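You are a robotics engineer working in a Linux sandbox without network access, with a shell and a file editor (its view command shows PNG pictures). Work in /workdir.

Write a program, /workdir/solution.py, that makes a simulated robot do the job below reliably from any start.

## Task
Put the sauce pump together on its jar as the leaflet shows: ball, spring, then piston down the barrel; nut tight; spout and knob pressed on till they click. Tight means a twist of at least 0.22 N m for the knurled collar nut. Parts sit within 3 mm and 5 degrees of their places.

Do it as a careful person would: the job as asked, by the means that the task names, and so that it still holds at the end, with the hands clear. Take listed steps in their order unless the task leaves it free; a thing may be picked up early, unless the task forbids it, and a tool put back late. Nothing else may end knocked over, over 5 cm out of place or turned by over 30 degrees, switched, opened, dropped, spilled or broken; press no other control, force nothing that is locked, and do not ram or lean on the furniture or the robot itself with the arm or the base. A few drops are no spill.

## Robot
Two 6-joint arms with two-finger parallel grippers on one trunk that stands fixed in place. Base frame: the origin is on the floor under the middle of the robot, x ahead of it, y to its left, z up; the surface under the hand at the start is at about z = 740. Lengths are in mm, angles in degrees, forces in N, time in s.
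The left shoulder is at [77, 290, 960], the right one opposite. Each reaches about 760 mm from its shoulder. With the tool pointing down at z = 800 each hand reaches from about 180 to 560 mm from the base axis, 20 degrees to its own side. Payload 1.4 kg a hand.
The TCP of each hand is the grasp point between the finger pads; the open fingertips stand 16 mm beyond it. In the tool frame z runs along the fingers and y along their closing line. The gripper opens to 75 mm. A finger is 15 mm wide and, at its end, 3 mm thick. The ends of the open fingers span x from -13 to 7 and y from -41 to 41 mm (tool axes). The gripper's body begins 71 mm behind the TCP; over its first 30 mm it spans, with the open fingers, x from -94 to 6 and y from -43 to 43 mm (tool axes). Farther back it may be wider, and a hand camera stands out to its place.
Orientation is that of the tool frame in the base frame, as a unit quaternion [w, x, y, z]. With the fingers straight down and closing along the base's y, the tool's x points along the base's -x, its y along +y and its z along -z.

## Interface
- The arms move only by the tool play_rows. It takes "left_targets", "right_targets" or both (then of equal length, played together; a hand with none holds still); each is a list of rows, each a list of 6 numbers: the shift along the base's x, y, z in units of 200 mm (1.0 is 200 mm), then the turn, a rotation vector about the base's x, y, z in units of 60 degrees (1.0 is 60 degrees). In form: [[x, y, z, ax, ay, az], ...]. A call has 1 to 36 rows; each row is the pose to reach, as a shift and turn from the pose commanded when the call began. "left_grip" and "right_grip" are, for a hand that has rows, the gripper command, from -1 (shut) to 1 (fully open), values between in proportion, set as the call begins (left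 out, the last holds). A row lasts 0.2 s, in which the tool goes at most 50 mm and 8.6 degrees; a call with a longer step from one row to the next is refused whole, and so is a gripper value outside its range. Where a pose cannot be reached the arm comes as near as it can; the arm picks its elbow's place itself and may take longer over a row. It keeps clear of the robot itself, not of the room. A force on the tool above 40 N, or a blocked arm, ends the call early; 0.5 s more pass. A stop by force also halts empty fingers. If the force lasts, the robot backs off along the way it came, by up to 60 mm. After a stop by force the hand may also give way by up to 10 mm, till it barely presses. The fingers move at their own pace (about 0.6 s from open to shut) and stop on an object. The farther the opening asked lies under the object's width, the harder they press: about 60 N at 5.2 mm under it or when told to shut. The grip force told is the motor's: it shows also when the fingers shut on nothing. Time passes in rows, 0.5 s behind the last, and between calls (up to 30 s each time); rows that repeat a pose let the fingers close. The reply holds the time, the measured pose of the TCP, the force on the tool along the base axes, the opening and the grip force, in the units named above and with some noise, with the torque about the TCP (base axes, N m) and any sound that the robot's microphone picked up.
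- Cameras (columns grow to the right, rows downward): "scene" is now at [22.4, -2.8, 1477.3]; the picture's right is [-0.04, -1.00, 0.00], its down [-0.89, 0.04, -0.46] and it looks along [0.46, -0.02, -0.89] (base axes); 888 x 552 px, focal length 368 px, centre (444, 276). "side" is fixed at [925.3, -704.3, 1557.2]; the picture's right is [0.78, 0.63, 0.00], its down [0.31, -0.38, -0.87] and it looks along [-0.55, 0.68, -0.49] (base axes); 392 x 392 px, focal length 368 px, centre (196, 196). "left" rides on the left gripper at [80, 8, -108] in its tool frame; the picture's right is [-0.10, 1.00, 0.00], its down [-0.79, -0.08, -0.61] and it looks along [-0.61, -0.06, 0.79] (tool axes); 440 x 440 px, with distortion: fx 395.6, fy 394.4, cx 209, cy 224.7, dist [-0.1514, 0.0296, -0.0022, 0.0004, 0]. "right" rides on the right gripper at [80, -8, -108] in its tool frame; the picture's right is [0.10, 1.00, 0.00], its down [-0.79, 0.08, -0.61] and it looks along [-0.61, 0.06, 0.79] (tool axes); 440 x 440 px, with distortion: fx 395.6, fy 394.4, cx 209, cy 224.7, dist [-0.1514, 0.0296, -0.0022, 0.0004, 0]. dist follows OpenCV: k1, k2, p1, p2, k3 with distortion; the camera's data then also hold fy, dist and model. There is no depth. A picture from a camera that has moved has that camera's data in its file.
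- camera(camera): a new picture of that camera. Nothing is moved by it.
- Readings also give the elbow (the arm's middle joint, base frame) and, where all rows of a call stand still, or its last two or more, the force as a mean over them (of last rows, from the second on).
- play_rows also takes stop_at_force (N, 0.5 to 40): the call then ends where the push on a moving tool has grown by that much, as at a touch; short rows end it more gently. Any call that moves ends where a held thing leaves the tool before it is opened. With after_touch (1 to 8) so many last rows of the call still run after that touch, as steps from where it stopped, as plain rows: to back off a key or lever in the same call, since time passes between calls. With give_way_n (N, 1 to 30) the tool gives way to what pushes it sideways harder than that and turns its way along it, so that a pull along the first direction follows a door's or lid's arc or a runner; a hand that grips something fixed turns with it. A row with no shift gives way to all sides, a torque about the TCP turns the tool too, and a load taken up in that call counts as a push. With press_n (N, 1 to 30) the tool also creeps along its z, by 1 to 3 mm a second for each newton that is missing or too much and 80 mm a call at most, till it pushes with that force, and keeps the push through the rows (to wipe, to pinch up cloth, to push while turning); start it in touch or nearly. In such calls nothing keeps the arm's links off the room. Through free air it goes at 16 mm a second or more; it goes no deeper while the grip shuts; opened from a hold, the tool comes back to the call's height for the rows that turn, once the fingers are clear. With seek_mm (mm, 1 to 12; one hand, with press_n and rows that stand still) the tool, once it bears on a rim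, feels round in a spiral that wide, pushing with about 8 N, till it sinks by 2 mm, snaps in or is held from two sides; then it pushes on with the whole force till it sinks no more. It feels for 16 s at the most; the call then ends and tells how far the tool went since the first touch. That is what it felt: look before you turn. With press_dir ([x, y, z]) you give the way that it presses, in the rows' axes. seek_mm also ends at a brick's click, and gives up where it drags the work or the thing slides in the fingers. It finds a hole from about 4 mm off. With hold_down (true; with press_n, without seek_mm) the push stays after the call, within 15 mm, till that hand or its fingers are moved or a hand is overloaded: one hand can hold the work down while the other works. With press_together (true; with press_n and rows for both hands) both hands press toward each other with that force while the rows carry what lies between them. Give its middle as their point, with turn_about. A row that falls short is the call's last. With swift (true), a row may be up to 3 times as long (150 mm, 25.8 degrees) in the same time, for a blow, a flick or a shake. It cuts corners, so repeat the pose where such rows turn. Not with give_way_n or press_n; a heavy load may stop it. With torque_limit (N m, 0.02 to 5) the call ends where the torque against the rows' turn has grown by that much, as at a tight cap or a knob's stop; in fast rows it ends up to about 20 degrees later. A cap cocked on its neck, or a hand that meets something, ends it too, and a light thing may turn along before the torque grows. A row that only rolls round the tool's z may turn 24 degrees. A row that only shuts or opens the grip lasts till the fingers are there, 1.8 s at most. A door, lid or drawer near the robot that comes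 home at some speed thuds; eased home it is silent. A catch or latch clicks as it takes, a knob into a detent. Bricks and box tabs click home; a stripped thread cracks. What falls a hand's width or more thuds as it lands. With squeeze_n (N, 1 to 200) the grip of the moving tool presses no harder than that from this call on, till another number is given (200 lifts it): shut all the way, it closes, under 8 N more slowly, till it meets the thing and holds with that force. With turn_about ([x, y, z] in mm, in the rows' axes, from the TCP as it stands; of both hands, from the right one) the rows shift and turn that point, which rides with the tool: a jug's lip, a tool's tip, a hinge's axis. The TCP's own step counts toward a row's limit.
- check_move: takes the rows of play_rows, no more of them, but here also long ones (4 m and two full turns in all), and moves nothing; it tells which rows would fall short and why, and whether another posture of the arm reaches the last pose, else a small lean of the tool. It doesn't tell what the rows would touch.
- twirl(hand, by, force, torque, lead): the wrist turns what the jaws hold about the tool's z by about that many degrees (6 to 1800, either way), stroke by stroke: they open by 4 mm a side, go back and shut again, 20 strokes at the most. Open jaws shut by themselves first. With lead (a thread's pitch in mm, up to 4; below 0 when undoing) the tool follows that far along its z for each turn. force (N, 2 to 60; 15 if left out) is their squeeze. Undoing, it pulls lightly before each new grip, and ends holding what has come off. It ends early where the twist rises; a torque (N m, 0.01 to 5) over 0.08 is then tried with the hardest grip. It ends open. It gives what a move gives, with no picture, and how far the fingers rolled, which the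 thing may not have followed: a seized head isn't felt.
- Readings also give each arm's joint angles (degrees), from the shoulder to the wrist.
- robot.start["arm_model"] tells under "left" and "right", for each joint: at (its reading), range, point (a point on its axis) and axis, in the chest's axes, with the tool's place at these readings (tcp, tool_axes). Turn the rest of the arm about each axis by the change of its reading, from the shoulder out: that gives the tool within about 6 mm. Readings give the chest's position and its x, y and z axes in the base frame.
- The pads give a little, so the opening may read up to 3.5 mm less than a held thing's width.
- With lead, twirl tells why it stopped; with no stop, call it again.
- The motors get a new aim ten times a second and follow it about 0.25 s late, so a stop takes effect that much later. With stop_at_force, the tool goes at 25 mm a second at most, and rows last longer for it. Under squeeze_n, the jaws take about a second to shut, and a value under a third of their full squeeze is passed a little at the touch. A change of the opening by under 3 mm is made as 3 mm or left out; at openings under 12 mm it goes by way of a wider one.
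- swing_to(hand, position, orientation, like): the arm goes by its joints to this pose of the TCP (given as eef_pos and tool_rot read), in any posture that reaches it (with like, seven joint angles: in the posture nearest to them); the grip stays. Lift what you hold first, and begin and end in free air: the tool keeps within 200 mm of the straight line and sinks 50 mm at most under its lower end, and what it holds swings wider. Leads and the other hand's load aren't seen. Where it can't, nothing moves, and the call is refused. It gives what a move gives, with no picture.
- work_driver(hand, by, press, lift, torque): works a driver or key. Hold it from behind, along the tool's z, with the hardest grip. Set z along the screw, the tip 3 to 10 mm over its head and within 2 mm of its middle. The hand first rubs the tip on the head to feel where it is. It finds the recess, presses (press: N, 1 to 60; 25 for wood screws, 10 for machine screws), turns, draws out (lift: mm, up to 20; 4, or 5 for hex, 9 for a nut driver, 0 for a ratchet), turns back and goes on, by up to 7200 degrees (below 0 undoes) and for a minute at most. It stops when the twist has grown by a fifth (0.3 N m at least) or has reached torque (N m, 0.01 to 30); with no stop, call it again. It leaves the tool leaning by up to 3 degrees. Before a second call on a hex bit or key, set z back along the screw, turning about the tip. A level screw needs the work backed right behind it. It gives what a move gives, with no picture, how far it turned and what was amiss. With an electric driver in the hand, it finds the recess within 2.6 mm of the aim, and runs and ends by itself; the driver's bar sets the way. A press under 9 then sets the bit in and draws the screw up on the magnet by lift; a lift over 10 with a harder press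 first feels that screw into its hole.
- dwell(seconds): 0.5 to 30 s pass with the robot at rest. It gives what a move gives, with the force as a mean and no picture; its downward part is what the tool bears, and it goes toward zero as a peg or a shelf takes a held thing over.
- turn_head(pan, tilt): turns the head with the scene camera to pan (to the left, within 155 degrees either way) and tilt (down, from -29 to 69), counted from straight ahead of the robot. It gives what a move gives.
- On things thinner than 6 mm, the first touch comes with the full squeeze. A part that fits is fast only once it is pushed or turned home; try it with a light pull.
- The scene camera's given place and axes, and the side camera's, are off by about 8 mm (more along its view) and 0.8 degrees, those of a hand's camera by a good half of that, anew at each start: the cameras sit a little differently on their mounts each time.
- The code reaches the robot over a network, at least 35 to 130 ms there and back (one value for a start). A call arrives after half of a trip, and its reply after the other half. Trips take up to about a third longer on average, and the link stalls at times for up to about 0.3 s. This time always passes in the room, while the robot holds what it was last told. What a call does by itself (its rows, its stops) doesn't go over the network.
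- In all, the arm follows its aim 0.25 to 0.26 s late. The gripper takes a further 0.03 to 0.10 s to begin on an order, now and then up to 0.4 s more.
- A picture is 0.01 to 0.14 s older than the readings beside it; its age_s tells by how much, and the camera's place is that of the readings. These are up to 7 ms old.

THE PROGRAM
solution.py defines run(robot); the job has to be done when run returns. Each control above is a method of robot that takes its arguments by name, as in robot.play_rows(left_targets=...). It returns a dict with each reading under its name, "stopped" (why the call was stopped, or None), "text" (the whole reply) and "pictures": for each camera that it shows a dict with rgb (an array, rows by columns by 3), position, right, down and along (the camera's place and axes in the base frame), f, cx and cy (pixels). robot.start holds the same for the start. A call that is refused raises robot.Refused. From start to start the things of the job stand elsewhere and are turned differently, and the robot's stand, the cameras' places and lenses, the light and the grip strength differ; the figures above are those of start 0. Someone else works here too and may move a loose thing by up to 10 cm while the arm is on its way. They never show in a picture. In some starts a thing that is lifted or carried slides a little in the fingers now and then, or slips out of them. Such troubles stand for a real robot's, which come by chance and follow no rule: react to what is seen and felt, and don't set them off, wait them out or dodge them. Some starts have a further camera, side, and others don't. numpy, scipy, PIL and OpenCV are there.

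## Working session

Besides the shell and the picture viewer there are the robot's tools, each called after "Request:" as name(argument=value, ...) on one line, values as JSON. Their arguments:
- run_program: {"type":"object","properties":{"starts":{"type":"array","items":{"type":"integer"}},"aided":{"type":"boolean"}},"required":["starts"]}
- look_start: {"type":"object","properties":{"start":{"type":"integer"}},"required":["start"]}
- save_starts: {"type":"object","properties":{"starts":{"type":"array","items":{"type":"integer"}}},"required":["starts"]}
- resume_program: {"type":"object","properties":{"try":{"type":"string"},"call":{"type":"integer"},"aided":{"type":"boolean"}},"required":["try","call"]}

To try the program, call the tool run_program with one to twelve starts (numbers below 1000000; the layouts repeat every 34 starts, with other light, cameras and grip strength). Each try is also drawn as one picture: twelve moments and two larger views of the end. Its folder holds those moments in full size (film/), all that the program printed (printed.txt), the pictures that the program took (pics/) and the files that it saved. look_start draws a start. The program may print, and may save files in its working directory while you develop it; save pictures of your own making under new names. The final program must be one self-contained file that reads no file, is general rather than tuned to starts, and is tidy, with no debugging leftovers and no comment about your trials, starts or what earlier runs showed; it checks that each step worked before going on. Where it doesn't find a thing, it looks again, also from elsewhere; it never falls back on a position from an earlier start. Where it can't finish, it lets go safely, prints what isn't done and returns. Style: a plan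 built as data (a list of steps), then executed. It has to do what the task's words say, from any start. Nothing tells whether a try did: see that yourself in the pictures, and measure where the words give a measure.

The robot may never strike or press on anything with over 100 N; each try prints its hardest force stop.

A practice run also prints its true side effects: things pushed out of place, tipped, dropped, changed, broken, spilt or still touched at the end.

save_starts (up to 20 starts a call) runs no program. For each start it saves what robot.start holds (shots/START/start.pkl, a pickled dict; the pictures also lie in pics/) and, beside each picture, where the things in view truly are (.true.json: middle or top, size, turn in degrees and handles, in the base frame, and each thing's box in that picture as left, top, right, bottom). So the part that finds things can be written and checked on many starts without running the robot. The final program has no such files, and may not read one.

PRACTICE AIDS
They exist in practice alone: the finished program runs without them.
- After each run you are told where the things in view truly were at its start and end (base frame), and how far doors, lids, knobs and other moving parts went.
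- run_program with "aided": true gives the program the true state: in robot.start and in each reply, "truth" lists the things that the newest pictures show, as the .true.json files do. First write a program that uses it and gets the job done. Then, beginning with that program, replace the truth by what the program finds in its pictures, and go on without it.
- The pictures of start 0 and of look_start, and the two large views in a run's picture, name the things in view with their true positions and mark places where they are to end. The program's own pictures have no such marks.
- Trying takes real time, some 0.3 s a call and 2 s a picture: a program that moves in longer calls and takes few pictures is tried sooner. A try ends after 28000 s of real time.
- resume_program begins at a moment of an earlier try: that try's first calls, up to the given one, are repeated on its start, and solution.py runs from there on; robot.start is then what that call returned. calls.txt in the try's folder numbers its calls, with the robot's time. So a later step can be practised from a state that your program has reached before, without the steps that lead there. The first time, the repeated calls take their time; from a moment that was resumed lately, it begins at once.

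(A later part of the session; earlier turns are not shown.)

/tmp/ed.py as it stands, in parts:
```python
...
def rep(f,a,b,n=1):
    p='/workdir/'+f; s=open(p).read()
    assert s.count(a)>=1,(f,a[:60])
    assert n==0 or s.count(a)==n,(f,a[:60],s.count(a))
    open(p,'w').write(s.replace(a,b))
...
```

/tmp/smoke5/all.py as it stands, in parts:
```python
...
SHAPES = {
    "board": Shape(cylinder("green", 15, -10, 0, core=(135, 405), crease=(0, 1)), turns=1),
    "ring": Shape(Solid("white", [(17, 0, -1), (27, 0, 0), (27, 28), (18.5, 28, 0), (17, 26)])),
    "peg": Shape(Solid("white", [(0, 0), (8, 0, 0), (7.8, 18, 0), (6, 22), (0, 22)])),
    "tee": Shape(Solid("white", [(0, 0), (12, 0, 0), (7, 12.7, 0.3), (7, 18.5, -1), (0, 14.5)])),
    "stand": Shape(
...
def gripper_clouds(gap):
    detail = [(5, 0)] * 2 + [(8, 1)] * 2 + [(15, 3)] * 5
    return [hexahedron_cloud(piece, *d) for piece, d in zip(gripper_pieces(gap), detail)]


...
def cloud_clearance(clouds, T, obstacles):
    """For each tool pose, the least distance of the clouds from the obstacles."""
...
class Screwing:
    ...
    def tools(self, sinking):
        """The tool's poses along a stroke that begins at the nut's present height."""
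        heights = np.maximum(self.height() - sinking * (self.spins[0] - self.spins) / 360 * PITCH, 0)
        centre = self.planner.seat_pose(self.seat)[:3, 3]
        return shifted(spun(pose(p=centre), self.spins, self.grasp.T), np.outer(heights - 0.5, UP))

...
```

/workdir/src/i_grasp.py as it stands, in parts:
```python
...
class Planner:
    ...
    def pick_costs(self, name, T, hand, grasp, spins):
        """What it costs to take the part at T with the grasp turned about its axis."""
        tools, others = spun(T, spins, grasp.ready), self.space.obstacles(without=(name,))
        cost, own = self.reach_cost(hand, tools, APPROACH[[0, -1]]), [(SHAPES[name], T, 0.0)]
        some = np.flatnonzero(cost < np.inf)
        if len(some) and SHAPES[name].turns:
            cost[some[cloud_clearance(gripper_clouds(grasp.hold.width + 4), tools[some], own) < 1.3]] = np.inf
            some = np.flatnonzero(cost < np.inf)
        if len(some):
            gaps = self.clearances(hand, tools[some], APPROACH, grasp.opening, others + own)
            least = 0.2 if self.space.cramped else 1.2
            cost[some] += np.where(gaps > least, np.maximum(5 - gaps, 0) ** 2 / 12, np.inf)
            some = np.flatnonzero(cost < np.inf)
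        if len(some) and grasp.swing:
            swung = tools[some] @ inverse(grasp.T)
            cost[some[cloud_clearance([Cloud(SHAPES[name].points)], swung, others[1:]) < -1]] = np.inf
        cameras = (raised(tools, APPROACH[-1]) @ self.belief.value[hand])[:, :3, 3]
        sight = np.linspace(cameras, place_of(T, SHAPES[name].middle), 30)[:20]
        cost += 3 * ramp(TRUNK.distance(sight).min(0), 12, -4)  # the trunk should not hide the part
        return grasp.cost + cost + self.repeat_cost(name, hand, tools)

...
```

View /workdir/v/m1.png

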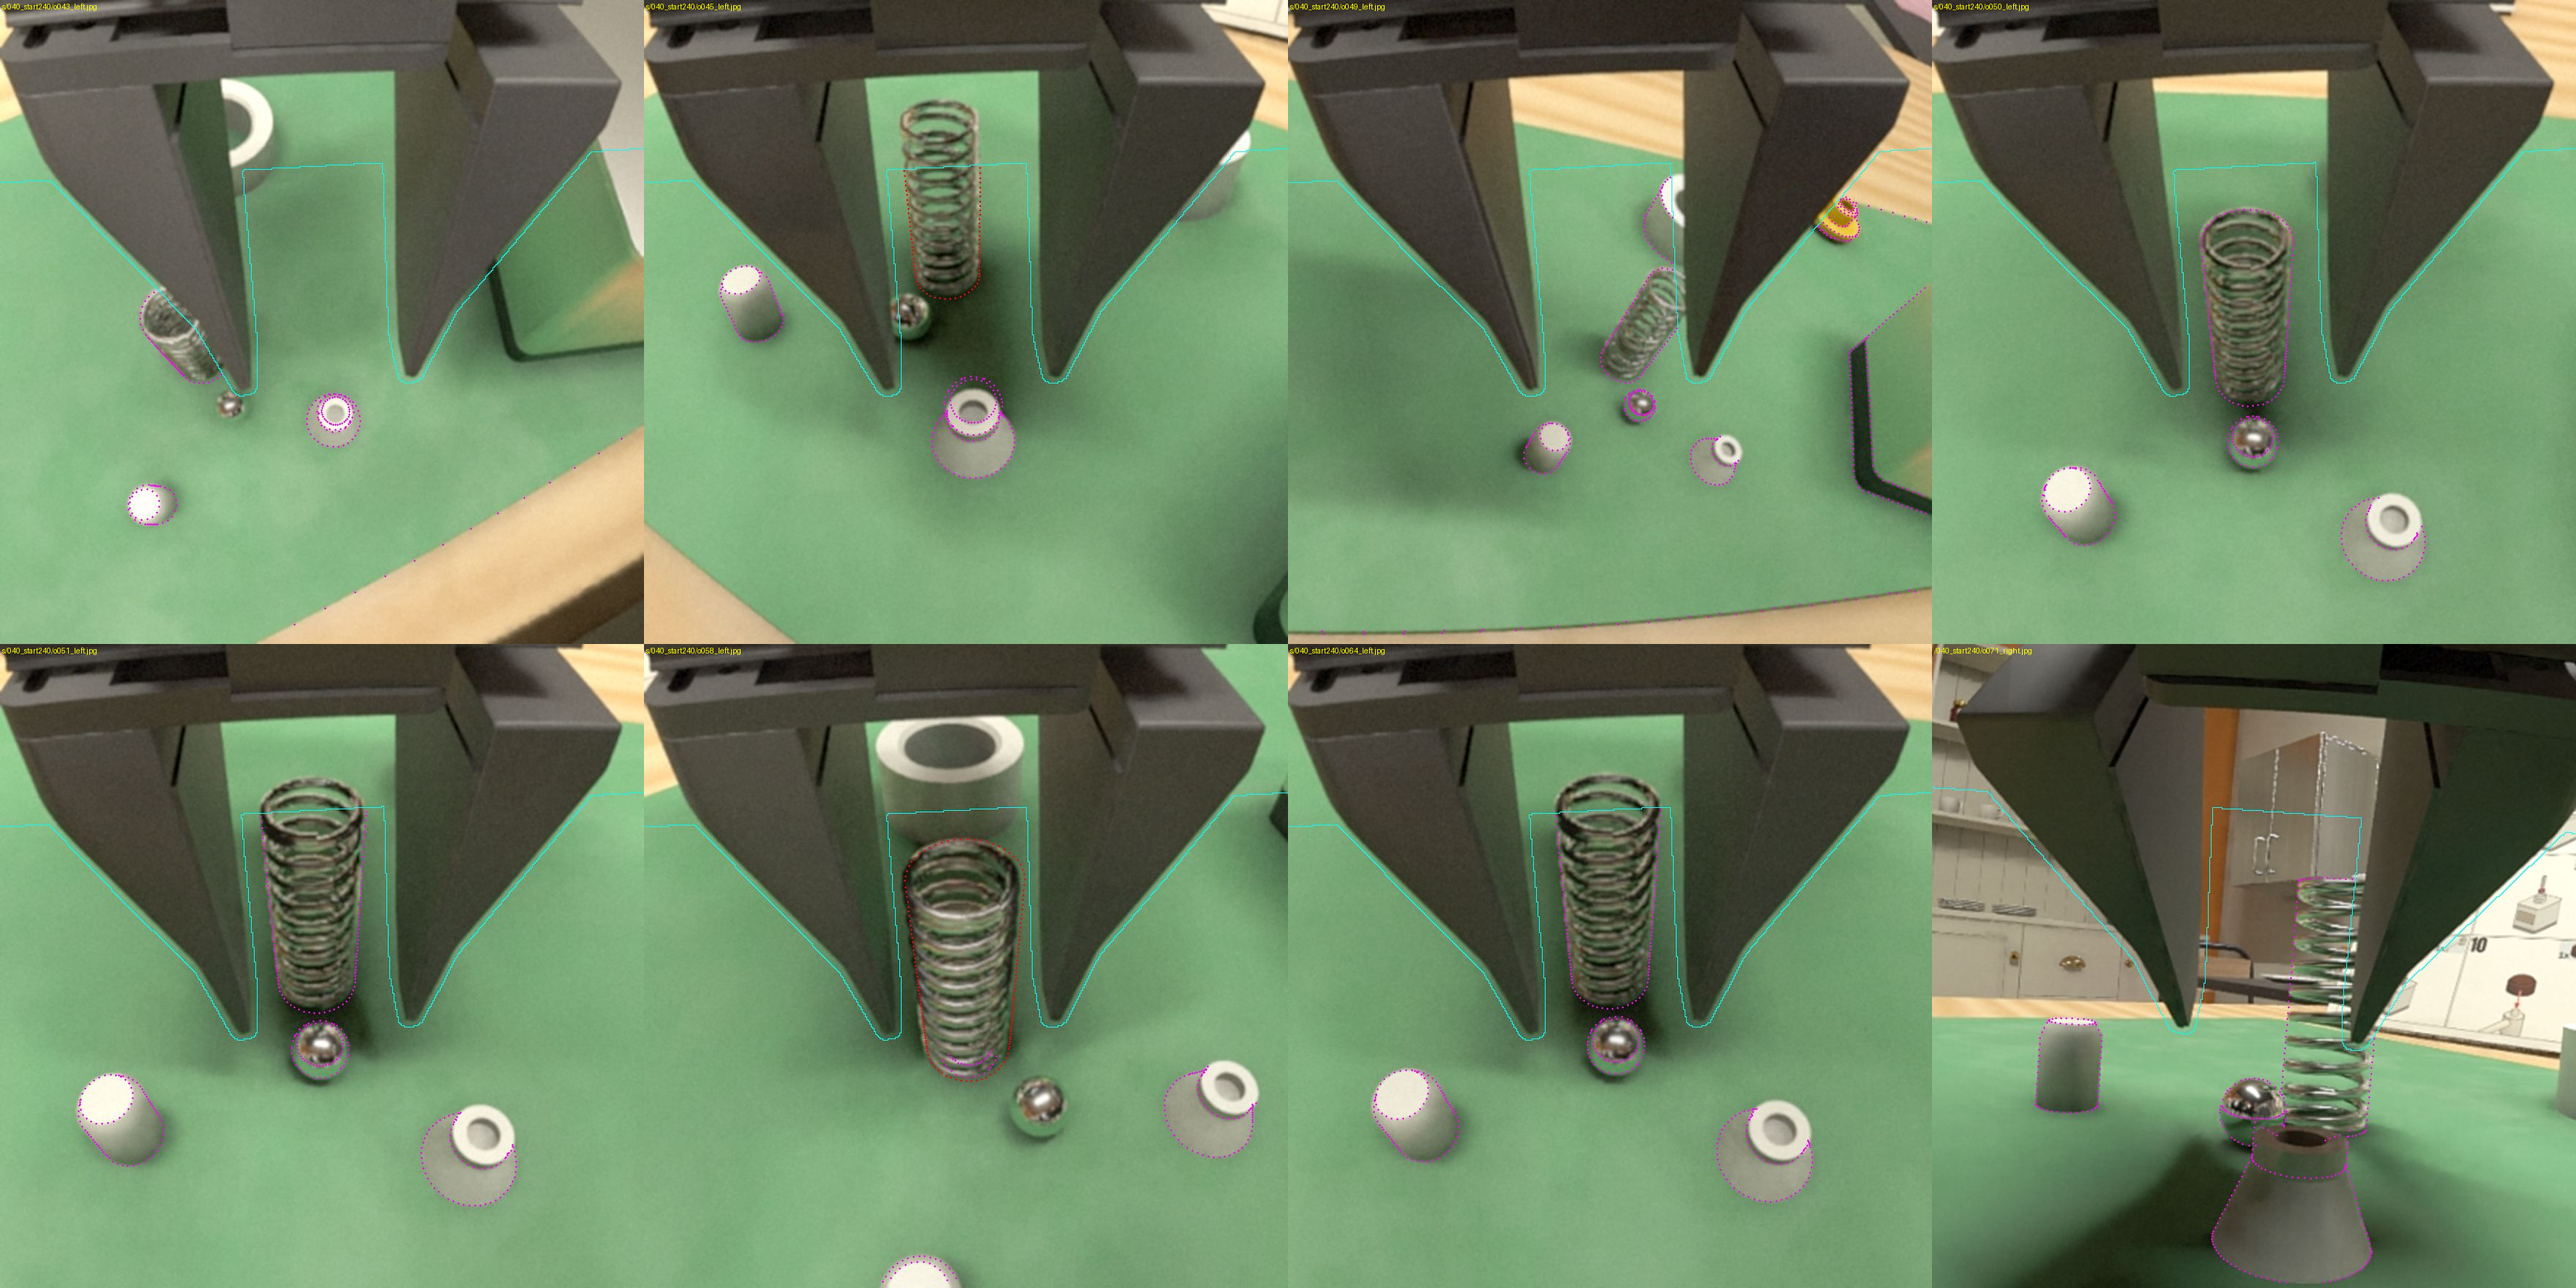

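```bash
cd /workdir && cat src/g_space.py | sed -n 1,110p; cat dev/planall.py; cat dev/ed.py
```

```text
# ---------------------------------------------------------------- free space

ROOMY = 25.0  # clearances are not measured beyond this


def cloud_clearance(clouds, T, obstacles):
    """For each tool pose, the least distance of the clouds from the obstacles."""
    best = np.full(len(T), ROOMY)
    centres, radii = np.array([c.centre for c in clouds]), np.array([c.radius for c in clouds])
    for shape, X, extra in obstacles:
        relative = inverse(X) @ T
        bounds = shape.distance(carry(relative, centres)) - radii - extra
        for cloud, bound in zip(clouds, bounds.T):
            some = np.flatnonzero((bound < best) & (best > -3))
            if len(some):
                d = shape.distance(carry(relative[some], cloud.points)).min(1) - cloud.padding - extra
                best[some] = np.minimum(best[some], d)
    return best


def parked(hand):
    """Motor angles that keep an arm beside the board and out of the head camera's view."""
    turn = about(2, 68.0 if hand == "left" else -68.0)
    return solve(hand, pose(turn @ DOWN, BASES[hand] + turn @ [290, 0, 40]))[0]


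class Space:
    """Tells where an arm can be, and finds its ways."""

    def __init__(self, rig):
        self.rig, self.belief = rig, rig.belief
        self.random = np.random.RandomState(1)
        self.cramped = False  # whether a part can be had only by keeping less distance

    def things(self):
        return [name for name in SHAPES if name in self.belief.value]

    def obstacles(self, hand=None, without=()):
        """The room as (shape, pose, extra distance to keep), less what the hand holds."""
        found, extra = [(TABLE, pose(), 0.0)], {"leaflet": 3.0 if self.cramped else 9.0}
        for name in self.things():
            if name not in without and (hand is None or self.belief.holder[name] != hand):
                found.append((SHAPES[name], self.belief.where(name), extra.get(name, 0.0)))
        return found

    def arm_obstacles(self, hand, motors=None):
        points, axes, T = self.belief.arm_at(hand, self.belief.links[hand] if motors is None else motors)
        return [(Boxes(gripper_pieces(self.rig.gap(hand))), T, 12.0),
                (Balls(link_balls(points, axes), LINKS[:, 2]), pose(), 12.0)]

    def load(self, hand):
        return [Cloud(carry(self.belief.value[name], SHAPES[name].points))
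                for name in self.things() if self.belief.holder[name] == hand]

    def clearance(self, hand, motors, clouds, obstacles):
        """For motor angles, the least distance of the arm and its clouds from anything."""
        points, axes, T = self.belief.arm_at(hand, motors)
        best = cloud_clearance(clouds, T, obstacles)
        balls = link_balls(points, axes)[:, 6:]
        for shape, X, extra in obstacles:
            best = np.minimum(best, (shape.distance(carry(inverse(X), balls)) - LINKS[6:, 2]).min(1) - extra)
        # The robot judges its distance from itself by its readings.
        points, axes, T = chain(hand, motors)
        own = Boxes(gripper_pieces(OPEN)[4:]).distance(carry(inverse(T), link_balls(points, axes)))
        own = np.min([(own - LINKS[:, 2])[:, :FAR_FROM_HAND].min(1),
                      cloud_clearance(clouds[:4], T, [(TRUNK, pose(), 10.5)]),
                      cloud_clearance(clouds[4:], T, [(TRUNK, pose(), 0.0)])], 0)
        return np.minimum(best, np.maximum(2 * own - 1, own - 1))

    def route(self, hand, goal, margin=14.0):
        """A path of motor angles to the goal that keeps clear of everything, or None."""
        start = self.rig.commanded(hand)
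        clouds = gripper_clouds(self.rig.gap(hand)) + self.load(hand)
        obstacles = self.obstacles(hand) + self.arm_obstacles(OTHER[hand])
        ends = np.array([start, goal])
        at_ends = self.clearance(hand, ends, clouds, obstacles)
        places = self.belief.arm_at(hand, ends)[2]

        def free(a, b):
            count = int(max(np.abs(b - a) @ [0.8, 0.8, 0.6, 0.4, 0.4, 0.2], 3))
            motors = np.linspace(a, b, count)[1:]
            for some in (motors[::5], motors):
                away = norm(forward(hand, some)[:, None, :3, 3] - forward(hand, ends)[:, :3, 3])
                need = np.minimum(margin, np.min(at_ends - 1.5 + 0.15 * away, 1))
                if (self.clearance(hand, some, clouds, obstacles) < need).any():
                    return False
            return True

        def way_out(motors, T):
            """The end itself, then poses above and behind it that are reached freely."""
            yield motors
            back = -T[:3, 2]
            for offset in (50 * UP, 50 * back, 110 * UP, 110 * unit(back + UP), 170 * unit(back + UP)):
                q, room = self.belief.motors_for(hand, shifted(T, offset))
                if room > 1 and free(motors, q):
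                    yield q

        if free(start, goal):
            return [goal]
        outs, ins = list(way_out(start, places[0])), list(way_out(goal, places[1]))
        pairs = sorted(itertools.product(range(len(outs)), range(len(ins))), key=sum)
        for i, j in pairs[1:]:
            if free(outs[i], ins[j]):
                return [outs[i], ins[j], goal]
        for tries in range(160):
            a, b = outs[self.random.randint(len(outs))], ins[self.random.randint(len(ins))]
            lift = self.random.uniform(0, 1) * np.array([0, -25, -10, 10, 0, 0])
            wander = self.random.randn(6) * np.array([15, 10, 15, 15, 5, 25]) * min(1.5, 0.3 + tries / 50)
            via = [a + share * (b - a) + lift + wander for share in ((0.2, 0.8) if tries % 2 else (0.5,))]
            if room_of(np.array(via)).min() > 2 and all(map(free, [a, *via], [*via, b])):
# cheapest first move of every part in every surveyed layout
exec(open('/workdir/dev/plan.py').read().split("if __name__")[0])
from multiprocessing import Pool
files={}
for f in sorted(glob.glob('/workdir/runs/*_start*/cp01_*.pkl')):
    if int(f.split('runs/')[1][:3])>=25: files[int(f.split('start')[1].split('/')[0])%34]=f
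def one(k):
    job=load(k,files[k]); b=job.belief; out='L%d'%k
    for st in PLAN[1:]:
        n=st.part
        if not n or st.action is Job.screw_tight: continue
        if n in LYING and abs(tilt_of(b.where(n))-90)<20: job.scout.lay_flat(n)
        out+=' %s'%n[:3]
        for _ in range(4):
            try: g,stop=job.planner.next_move(n,st.seat)
            except Failed: out+=':FAIL'; break
            out+=':%.1f%s'%(g.cost,'C'*job.space.cramped)
            if stop.holder: break
            b.place(n,stop.T,np.eye(6))
        b.place(n,job.planner.seat_pose(st.seat),np.eye(6),st.seat.holder,st.seat.holder)
    return out
with Pool(2) as P:
    for o in P.imap(one,sorted(files)): print(o,flush=True)
import sys
def rep(f,a,b,n=1):
    p='/workdir/'+f; s=open(p).read()
    assert s.count(a)>=1,(f,a[:60])
    assert n==0 or s.count(a)==n,(f,a[:60],s.count(a))
    open(p,'w').write(s.replace(a,b))
def between(f,a,b,new):
    p='/workdir/'+f; s=open(p).read(); i=s.index(a); j=s.index(b,i) if b else len(s)
    open(p,'w').write(s[:i]+new+s[j:])
```

```bash
cd /workdir && cat src/h_scout.py
```

```text
# ---------------------------------------------------------------- making sure

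PARTS = ("lid", "nut", "bush", "knob", "piston", "barrel", "spout", "spring", "ball")
HEAD_POSES = [(0, 62), (18, 54), (-18, 54), (0, 44)]
OVER_ALL = 885.0  # a tool at this height passes over any part that stands on the board
CONVINCING = {"spring": 0.62}
LABEL = np.array(list(itertools.product([65], np.linspace(-32, 32, 12), np.linspace(48, 86, 8))))


class Scout:
    """Finds each thing and makes sure of it by a close look from another side."""

    def __init__(self, eyes):
        self.eyes, self.finder = eyes, Finder(eyes)
        self.belief, self.space = eyes.belief, eyes.space
        self.found_from = {}  # for things not yet made sure of: the camera and its place
        self.label = 0.0      # evidence that the label is on the jar's +x side
        self.bare_tee = False  # known by touch only: to a camera the bare tee looks much like the ball

    def middle(self, name):
        return place_of(self.belief.where(name), SHAPES[name].middle)

    def find(self, picture, name, near=None):
        found = self.finder.find(picture, name, near)
        if found:
            self.eyes.sure.discard(name)
            self.found_from[name] = picture.camera, self.belief.where(picture.camera)[:3, 3]
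        return found

    def expect_kept(self, name):
        """Takes a part to be on its fixture until a close look tells."""
        self.belief.put(name, KEPT[name][1], spread_of(0.3, 0.3, 1, 2), KEPT[name][0])
        self.found_from[name] = "scene", self.belief.where("scene")[:3, 3]

    def overview(self):
        """The fits in a picture of the head camera, with the arms out of its view."""
        for hand in BASES:
            self.space.park(hand)
        return self.eyes.look("scene")

    def look_at(self, point, near, far, radius, hands=None, **wishes):
        """A hand camera's picture of a point, or None if no hand gets to see it."""
        floor = 0.0 if self.eyes.sure.issuperset(PARTS) else OVER_ALL
        for hand in hands or sorted(BASES, key=lambda hand: norm(BASES[hand] - point)):
            if self.space.load(hand):
                continue
            self.space.park(OTHER[hand])
            goals = self.eyes.viewpoints(hand, point, near, far, radius, floor=floor, **wishes)
            if self.space.travel_to_any(hand, goals):
                self.eyes.look(hand)
                for name in list(self.found_from):
                    self.check(self.eyes.picture, name)
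                return self.eyes.picture
        return None

    def check(self, picture, name):
        """Makes sure of a thing if this picture bears out the one it was found in."""
        camera, place = self.found_from[name]
        T, middle, eye = self.belief.where(name), self.middle(name), self.belief.where(picture.camera)[:3, 3]
        doubtful = self.belief.holder[name] is None and self.finder.doubtful(name, T)
        if (doubtful and camera == "scene") or angle_between(eye - middle, place - middle) < 22:
            return
        if norm(eye - middle) > 420 or self.eyes.in_sight(picture, name) < 0.55:
            return
        if self.eyes.sees(self.eyes.track(picture, [name], CONVINCING.get(name, 0.7)), name):
            del self.found_from[name]
            self.eyes.sure.add(name)
            T = self.belief.where(name)
            if doubtful and tilt_of(T) < 4 and name not in STANDING:
                floor = min(BOARD_Z, TABLE_Z, key=lambda z: abs(z - T[2, 3]))
                residual = [floor - T[2, 3], *rotvec(turn_onto(T[:3, 2], UP))[:2]]
                self.belief.insist(self.belief.jacobian(name, T[:3, 3])[2:5], residual, [0.6, 1.0, 1.0])
            self.lay_flat(name)
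            note("sure", name, self.middle(name), tilt_of(self.belief.where(name)))

    def lay_flat(self, name):
        """Takes in that both ends of a lying part rest on the table or the board, if they nearly do."""
        lying = abs(tilt_of(self.belief.where(name)) - 90) < 20
        for z, radius in LYING_ON.get(name, ()) if lying else ():
            T = self.belief.where(name)
            point = place_of(T, z * UP - radius * unit(T[2, :3] * [1, 1, 0]))
            gap = point[2] - (BOARD_Z if self.finder.off_board(point[None])[0] < 0 else TABLE_Z)
            if -8 < gap < 4.5:
                self.belief.insist(self.belief.jacobian(name, point)[2:3], np.array([-gap]), [0.5])

    def confirm(self, name):
        """Looks at a thing from close by until two views agree; forgets it if they do not."""
        misses = 0
        for _ in range(5):
            if name in self.eyes.sure or misses == 2:
                break
            point = self.middle(name)
            picture = self.look_at(point, 240, 380, SHAPES[name].radius, pitch=45 + 15 * misses,
                                   apart=point - self.found_from[name][1], whole=name)
            if picture is None:
                break
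            if name not in self.eyes.sure and not self.find(picture, name, (point, 100)):
                self.found_from[name] = self.found_from[name][0], self.belief.where(picture.camera)[:3, 3]
                misses += 1
        if name not in self.eyes.sure:
            self.lose(name)
        return name in self.eyes.sure

    def lose(self, name):
        self.eyes.sure.discard(name)
        self.found_from.pop(name, None)
        self.belief.forget(name)

    def search_pictures(self, last):
        """The overview, then close pictures: first of the last known place and of what is hidden."""
        self.overview()
        yield self.eyes.picture
        grid = itertools.product((-175, 0, 175), np.linspace(-450, 450, 7), [10])
        spots = carry(self.belief.where("board"), list(grid))
        eye = self.belief.where("scene")[:3, 3]
        jar = self.middle("jar")
        behind_jar = eye + (jar + 45 * UP - eye) * (BOARD_Z - eye[2]) / (jar[2] + 45 - eye[2])
        spots = sorted(spots, key=lambda spot: spot[0] if last is None else norm(spot - last))
        first = [] if last is None else [np.r_[last[:2], BOARD_Z + 15]]
        for spot in first + [behind_jar + 25 * UP] + spots:
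            picture = self.look_at(spot, 300, 440, 40, pitch=60, apart=spot - eye)
            if picture is not None:
                yield picture

    def search(self, name, last=None):
        """Looks for a thing anew, all over the table if need be; tells whether it was found."""
        if last is None and name in self.belief.value:
            last = self.middle(name)
        self.lose(name)
        if name in KEPT and not (name == "ball" and self.bare_tee):
            self.expect_kept(name)
            if self.confirm(name):
                return True
        return any(self.find(picture, name) and self.confirm(name) for picture in self.search_pictures(last))

    def locate(self, name, last=None):
        if not self.search(name, last):
            self.bare_tee &= name != "ball"
            raise Failed(f"the {name} was not found")

    def find_over(self, name, T, holder, top):
        """Looks for a part at the pose T, or caught up to so high over it; tells whether it is there."""
        def agreement(height):
            self.belief.place(name, shifted(T, height * UP), spread_of(1.5, 2.5, 3, 5), holder, holder)
            return self.eyes.agreement(picture, name)

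        for pitch in (25, 45):
            self.lose(name)
            picture = self.look_at(place_of(T, SHAPES[name].middle + top / 2 * UP), 220, 360, 60, pitch=pitch)
            if picture is not None and agreement(max(np.arange(0, top, 6.0), key=agreement)) > 0.72:
                self.eyes.track(picture, [name])
                self.eyes.sure.add(name)
                return True
        return False

    def recheck(self, name, hand):
        """Makes sure of a thing that a hand has just put down."""
        self.eyes.sure.discard(name)
        T = self.belief.where(name)
        self.belief.loosen(name, self.finder.freedom(name, T))
        self.found_from[name] = hand, self.middle(name) + 300 * UP
        if not self.confirm(name):
            self.locate(name, T[:3, 3])

    def follow_jar(self):
        """Finds the jar again, with what is on it, after it has been moved."""
        for spread in (spread_of(8, 0, 0, 4), spread_of(40, 0, 0, 10), spread_of(20, 0, 0, 40)):
            self.belief.loosen("jar", spread)
            self.eyes.sure.discard("jar")
            self.overview()
            if self.eyes.sees(self.eyes.track(self.eyes.picture, ["jar"], 0.72), "jar"):
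                self.eyes.sure.add("jar")
                return
        raise Failed("the jar was not found")

    def review(self, names):
        """Finds again the jar, and those of these loose parts that are no longer in their places."""
        def missing(fits):
            gone = [name for name, fit in fits.items() if fit.share > 0.5 and fit.matched < 0.45]
            return [name for name in ("jar", *names)
                    if name not in self.eyes.sure or (name in gone and name != "ball")]

        for name in missing(self.eyes.look("scene")) and missing(self.overview()):
            if name == "jar":
                self.follow_jar()
            else:
                self.locate(name)

    def read_label(self, picture):
        T = self.belief.relative("jar", picture.camera)[0]
        dark = np.maximum(picture.colours["black"], picture.colours["brown"])
        for side in (1, -1):
            points = carry(T, LABEL * [side, 1, 1])
            facing = side * T[:3, 0] @ unit(-points.mean(0))
            uv = picture.project(points)
            seen = picture.shows(uv, points[:, 2])
            for other, X in self.eyes.hiders("jar", picture.camera):
                seen &= ~other.hides(carry(inverse(X), points), inverse(X)[:3, 3], 2)
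            if facing > 0.18 and seen.mean() > 0.4:
                u, v = np.rint(uv[seen]).astype(int).T
                self.label += side * facing * seen.mean() * (dark[v, u].mean() - picture.ground[v, u].mean())

    def find_label(self):
        """Turns the estimate of the jar so that its x axis points through the label."""
        for side, hand in itertools.product((1, -1), BASES):
            if abs(self.label) < 0.25:
                jar = self.belief.where("jar")
                point = place_of(jar, LABEL.mean(0) * [side, 1, 1])
                picture = self.look_at(point, 240, 400, 30, [hand], pitch=35, apart=jar[:3, 1])
                if picture is not None:
                    self.read_label(picture)
        note("label", self.label)
        if abs(self.label) < 0.1:
            raise Failed("the jar's label was not seen")
        if self.label < 0:
            self.belief.value["jar"] = self.belief.value["jar"] @ pose(about(2, 180.0))
            self.label = -self.label

    def find_workplace(self):
        """The overview in which the board, the leaflet and the jar have been found."""
        for hand in BASES:
            self.space.park(hand)
        for pan, tilt in HEAD_POSES:
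            self.eyes.turn_head(pan, tilt)
            self.eyes.look("scene")
            picture = self.eyes.picture
            if "board" not in self.eyes.sure and self.finder.find_board(picture):
                self.eyes.sure.update(("board", *FIXTURES))
            for name in ("leaflet", "jar"):
                if "board" in self.eyes.sure and name not in self.eyes.sure and self.finder.find(picture, name):
                    self.eyes.sure.add(name)
            if self.eyes.sure.issuperset(("leaflet", "jar")):
                break
        if "jar" not in self.eyes.sure:
            raise Failed("the jar on its board was not found")
        return picture

    def survey(self):
        """Finds everything; the first close looks also tell how the arms are bent."""
        picture = self.find_workplace()
        self.read_label(picture)
        for name in sorted(PARTS, key=lambda name: name not in KEPT):
            if name in KEPT:
                self.expect_kept(name)
            else:
                self.find(picture, name)
        for hand, landmark in (("left", "ring"), ("right", "stand")):
            for name, pitch in (("jar", 40), (landmark, 60)):
                picture = self.look_at(self.middle(name), 260, 400, SHAPES[name].radius, [hand], pitch=pitch)
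                if picture is not None:
                    self.read_label(picture)
        self.find_label()
        for name in sorted(self.found_from, key=lambda name: self.middle(name)[1]):
            self.confirm(name)
        for name in PARTS:
            if name not in self.eyes.sure:
                self.locate(name)
```

```bash
cd /workdir && ./build.sh dev/hooks.py && (time python3 dev/planall.py > v/planall_before.txt) 2>&1 | grep real
python3 - <<'E'
exec(open('/workdir/dev/ed.py').read())
rep('src/i_grasp.py','''        if len(some) and SHAPES[name].turns:
            cost[some[cloud_clearance(gripper_clouds(grasp.hold.width + 4), tools[some], own) < 1.3]] = np.inf
            some = np.flatnonzero(cost < np.inf)
''','''        closing = gripper_clouds(grasp.hold.width + 4)
        for things, least in [(others[1:], 0.0)] + [(own, 1.3)] * bool(SHAPES[name].turns):
            if len(some):  # the closing fingers may meet nothing but the hold
                cost[some[cloud_clearance(closing, tools[some], things) < least]] = np.inf
                some = np.flatnonzero(cost < np.inf)
''')
E
./build.sh dev/hooks.py
```

```text
Still running in the background as job /tmp/bash_jobs.1000/3c1487517eb9 (pid 12400).
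```

```bash
cd /workdir && cat /tmp/bash_jobs.1000/3c1487517eb9/stdout /tmp/bash_jobs.1000/3c1487517eb9/stderr; (python3 dev/planall.py > v/planall_after.txt 2>&1); diff v/planall_before.txt v/planall_after.txt; grep -c FAIL v/planall_after.txt
```

```text
real	10m51.498s
Still running in the background as job /tmp/bash_jobs.1000/ae3315b8eab5 (pid 12459).
```

```bash
cd /workdir && cat /tmp/bash_jobs.1000/ae3315b8eab5/stdout | tail -30; wc -l v/planall_after.txt; cat v/planall_after.txt | cut -c1-150
```

```text
real	10m51.498s
0
28 v/planall_after.txt
L0 lid:0.8 bar:2.4 bal:1.4 spr:0.9 pis:1.0 bus:2.2 nut:1.0 spo:1.0 kno:2.4
L1 lid:0.4 bar:2.1 bal:1.0 spr:0.4 pis:0.4 bus:2.2 nut:1.5 spo:2.4 kno:3.6
L2 lid:0.4 bar:1.4 bal:0.3 spr:0.2 pis:0.2 bus:1.6 nut:0.4 spo:0.7 kno:1.5
L3 lid:0.4 bar:1.9 bal:0.8 spr:0.4 pis:0.4 bus:1.9 nut:0.4 spo:0.6:0.6 kno:1.9
L4 lid:0.4 bar:1.5 bal:0.5 spr:0.1 pis:0.4 bus:1.9 nut:2.5 spo:2.9 kno:1.7
L5 lid:0.7 bar:2.0 bal:1.3 spr:0.4 pis:1.1 bus:6.8 nut:1.8 spo:1.7 kno:1.9
L6 lid:0.7 bar:2.1 bal:1.3 spr:1.5 pis:0.7 bus:5.7 nut:1.1 spo:0.7:1.3 kno:2.0
L7 lid:0.5 bar:1.3 bal:0.4 spr:3.2 pis:0.1 bus:1.6 nut:0.4 spo:1.4 kno:2.4
L8 lid:0.5 bar:1.4 bal:0.5 spr:0.2 pis:0.4 bus:3.1 nut:1.9 spo:0.5:0.6 kno:2.7
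L9 lid:0.5 bar:1.4 bal:0.6 spr:2.3 pis:1.2 bus:1.8 nut:0.7 spo:1.0 kno:1.4
L10 lid:0.4 bar:1.5 bal:0.8 spr:0.4 pis:1.0 bus:1.8 nut:0.5 spo:3.3 kno:2.2
L11 lid:0.6 bar:2.2:4.1 bal:0.6 spr:0.3 pis:0.7 bus:1.8 nut:0.3 spo:0.4 kno:1.3
L13 lid:0.5 bar:2.0 bal:0.4 spr:0.1 pis:11.6:3.1 bus:2.5 nut:0.5 spo:1.0 kno:1.7
L14 lid:1.1 bar:2.4 bal:1.1 spr:0.9 pis:0.7 bus:2.4 nut:0.7 spo:1.2 kno:2.0
L15 lid:0.5 bar:1.6 bal:0.5 spr:0.2 pis:0.8 bus:1.8 nut:1.7 spo:0.4:1.8 kno:2.7
L16 lid:0.8 bar:2.1 bal:1.1 spr:0.4 pis:7.6:1.8 bus:2.5 nut:0.7 spo:0.4:1.5 kno:2.1
L18 lid:1.0 bar:2.4 bal:1.1 spr:4.4 pis:3.2:1.9 bus:1.8 nut:0.4 spo:1.4 kno:1.7
L20 lid:0.5 bar:2.1 bal:0.3 spr:0.1 pis:0.3 bus:2.2 nut:1.0 spo:0.7:0.7 kno:1.6
L22 lid:1.1 bar:2.1:3.0 bal:1.3 spr:0.9 pis:1.1 bus:2.5 nut:1.2 spo:2.1 kno:3.0
L23 lid:0.4 bar:1.5 bal:0.5 spr:0.1 pis:0.6 bus:4.0 nut:0.6 spo:3.8 kno:2.3
L25 lid:0.4 bar:2.1 bal:0.9 spr:0.6 pis:0.4 bus:2.4 nut:1.5 spo:2.5 kno:2.7
L26 lid:0.4 bar:1.9:3.8 bal:0.3 spr:0.2 pis:0.1 bus:2.5 nut:0.4 spo:1.0 kno:2.2
L27 lid:0.6 bar:1.6 bal:0.8 spr:0.8 pis:0.7 bus:2.7 nut:2.0 spo:0.4:0.5 kno:4.4
L29 lid:0.5 bar:1.8 bal:0.6 spr:1.8 pis:0.4 bus:1.8 nut:1.5 spo:1.2 kno:1.9
L30 lid:0.5 bar:1.5 bal:1.0 spr:1.1 pis:7.0:1.7 bus:2.7 nut:1.5 spo:0.9:1.2 kno:2.2
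L31 lid:0.7 bar:2.0 bal:0.9 spr:0.4 pis:0.4 bus:1.9 nut:0.4 spo:0.6 kno:1.7
L32 lid:1.0 bar:2.1 bal:1.1 spr:0.7 pis:8.9:1.7 bus:4.0 nut:0.7 spo:0.4:1.0 kno:1.8
L33 lid:0.4 bar:2.0 bal:0.2 spr:0.1 pis:2.6:2.7 bus:1.7 nut:0.7 spo:1.1 kno:2.0
```

```bash
cd /workdir && cat final.py && python3 final.py && wc -l solution.py && grep -nE "note\(|traceback|INJECT|RESUME|pickle|open\(" solution.py; python3 -m pyflakes solution.py 2>&1 | head; cp solution.py v/fallback_final.py; sed -n 1,40p solution.py
```

```text
import glob,re,subprocess,ast
s=''.join(open(f).read() for f in sorted(glob.glob('/workdir/src/*.py')))
s=re.sub(r'(?m)^ *note\(.*\n','',s)
s=re.sub(r'(?ms)^    def off\(self\):.*?\n\n','',s)
s=re.sub(r'\n{4,}','\n\n\n',s).rstrip()+'\n'
ast.parse(s); assert 'note(' not in s and '.off()' not in s
open('/workdir/solution.py','w').write(s)
print(len(s.splitlines()),'lines; longest',max(map(len,s.splitlines())))
3046 lines; longest 116
3046 solution.py
python3.13: No module named pyflakes
"""Assembles the sauce pump on its jar with two arms.

Every part has a geometric model. Fitting the models to the pictures feeds one
Kalman filter that holds the parts' poses together with the errors of the arms'
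joints and of the cameras' mounts. Grasps and paths are planned against that
estimate, and PLAN, at the end of the file, lists the steps.
Lengths are in mm, angles in degrees, forces in N.
"""
import functools
import itertools
from dataclasses import dataclass, replace

import cv2
import numpy as np
from scipy.spatial import ConvexHull
from scipy.spatial.transform import Rotation

TABLE_Z = 740.0
BOARD_Z = 750.0
UP = np.array([0.0, 0.0, 1.0])
RAD = np.pi / 180


class Failed(Exception):
    """A step did not work this time; it may be tried again."""


class NoWay(Failed):
    """An arm cannot get there as things stand; nothing has moved."""


# ---------------------------------------------------------------- geometry

def norm(v, keepdims=False):
    return np.sqrt(np.sum(np.square(v), axis=-1, keepdims=keepdims))


def unit(v):
    v = np.asarray(v, float)
    return v / np.maximum(norm(v, keepdims=True), 1e-9)
```

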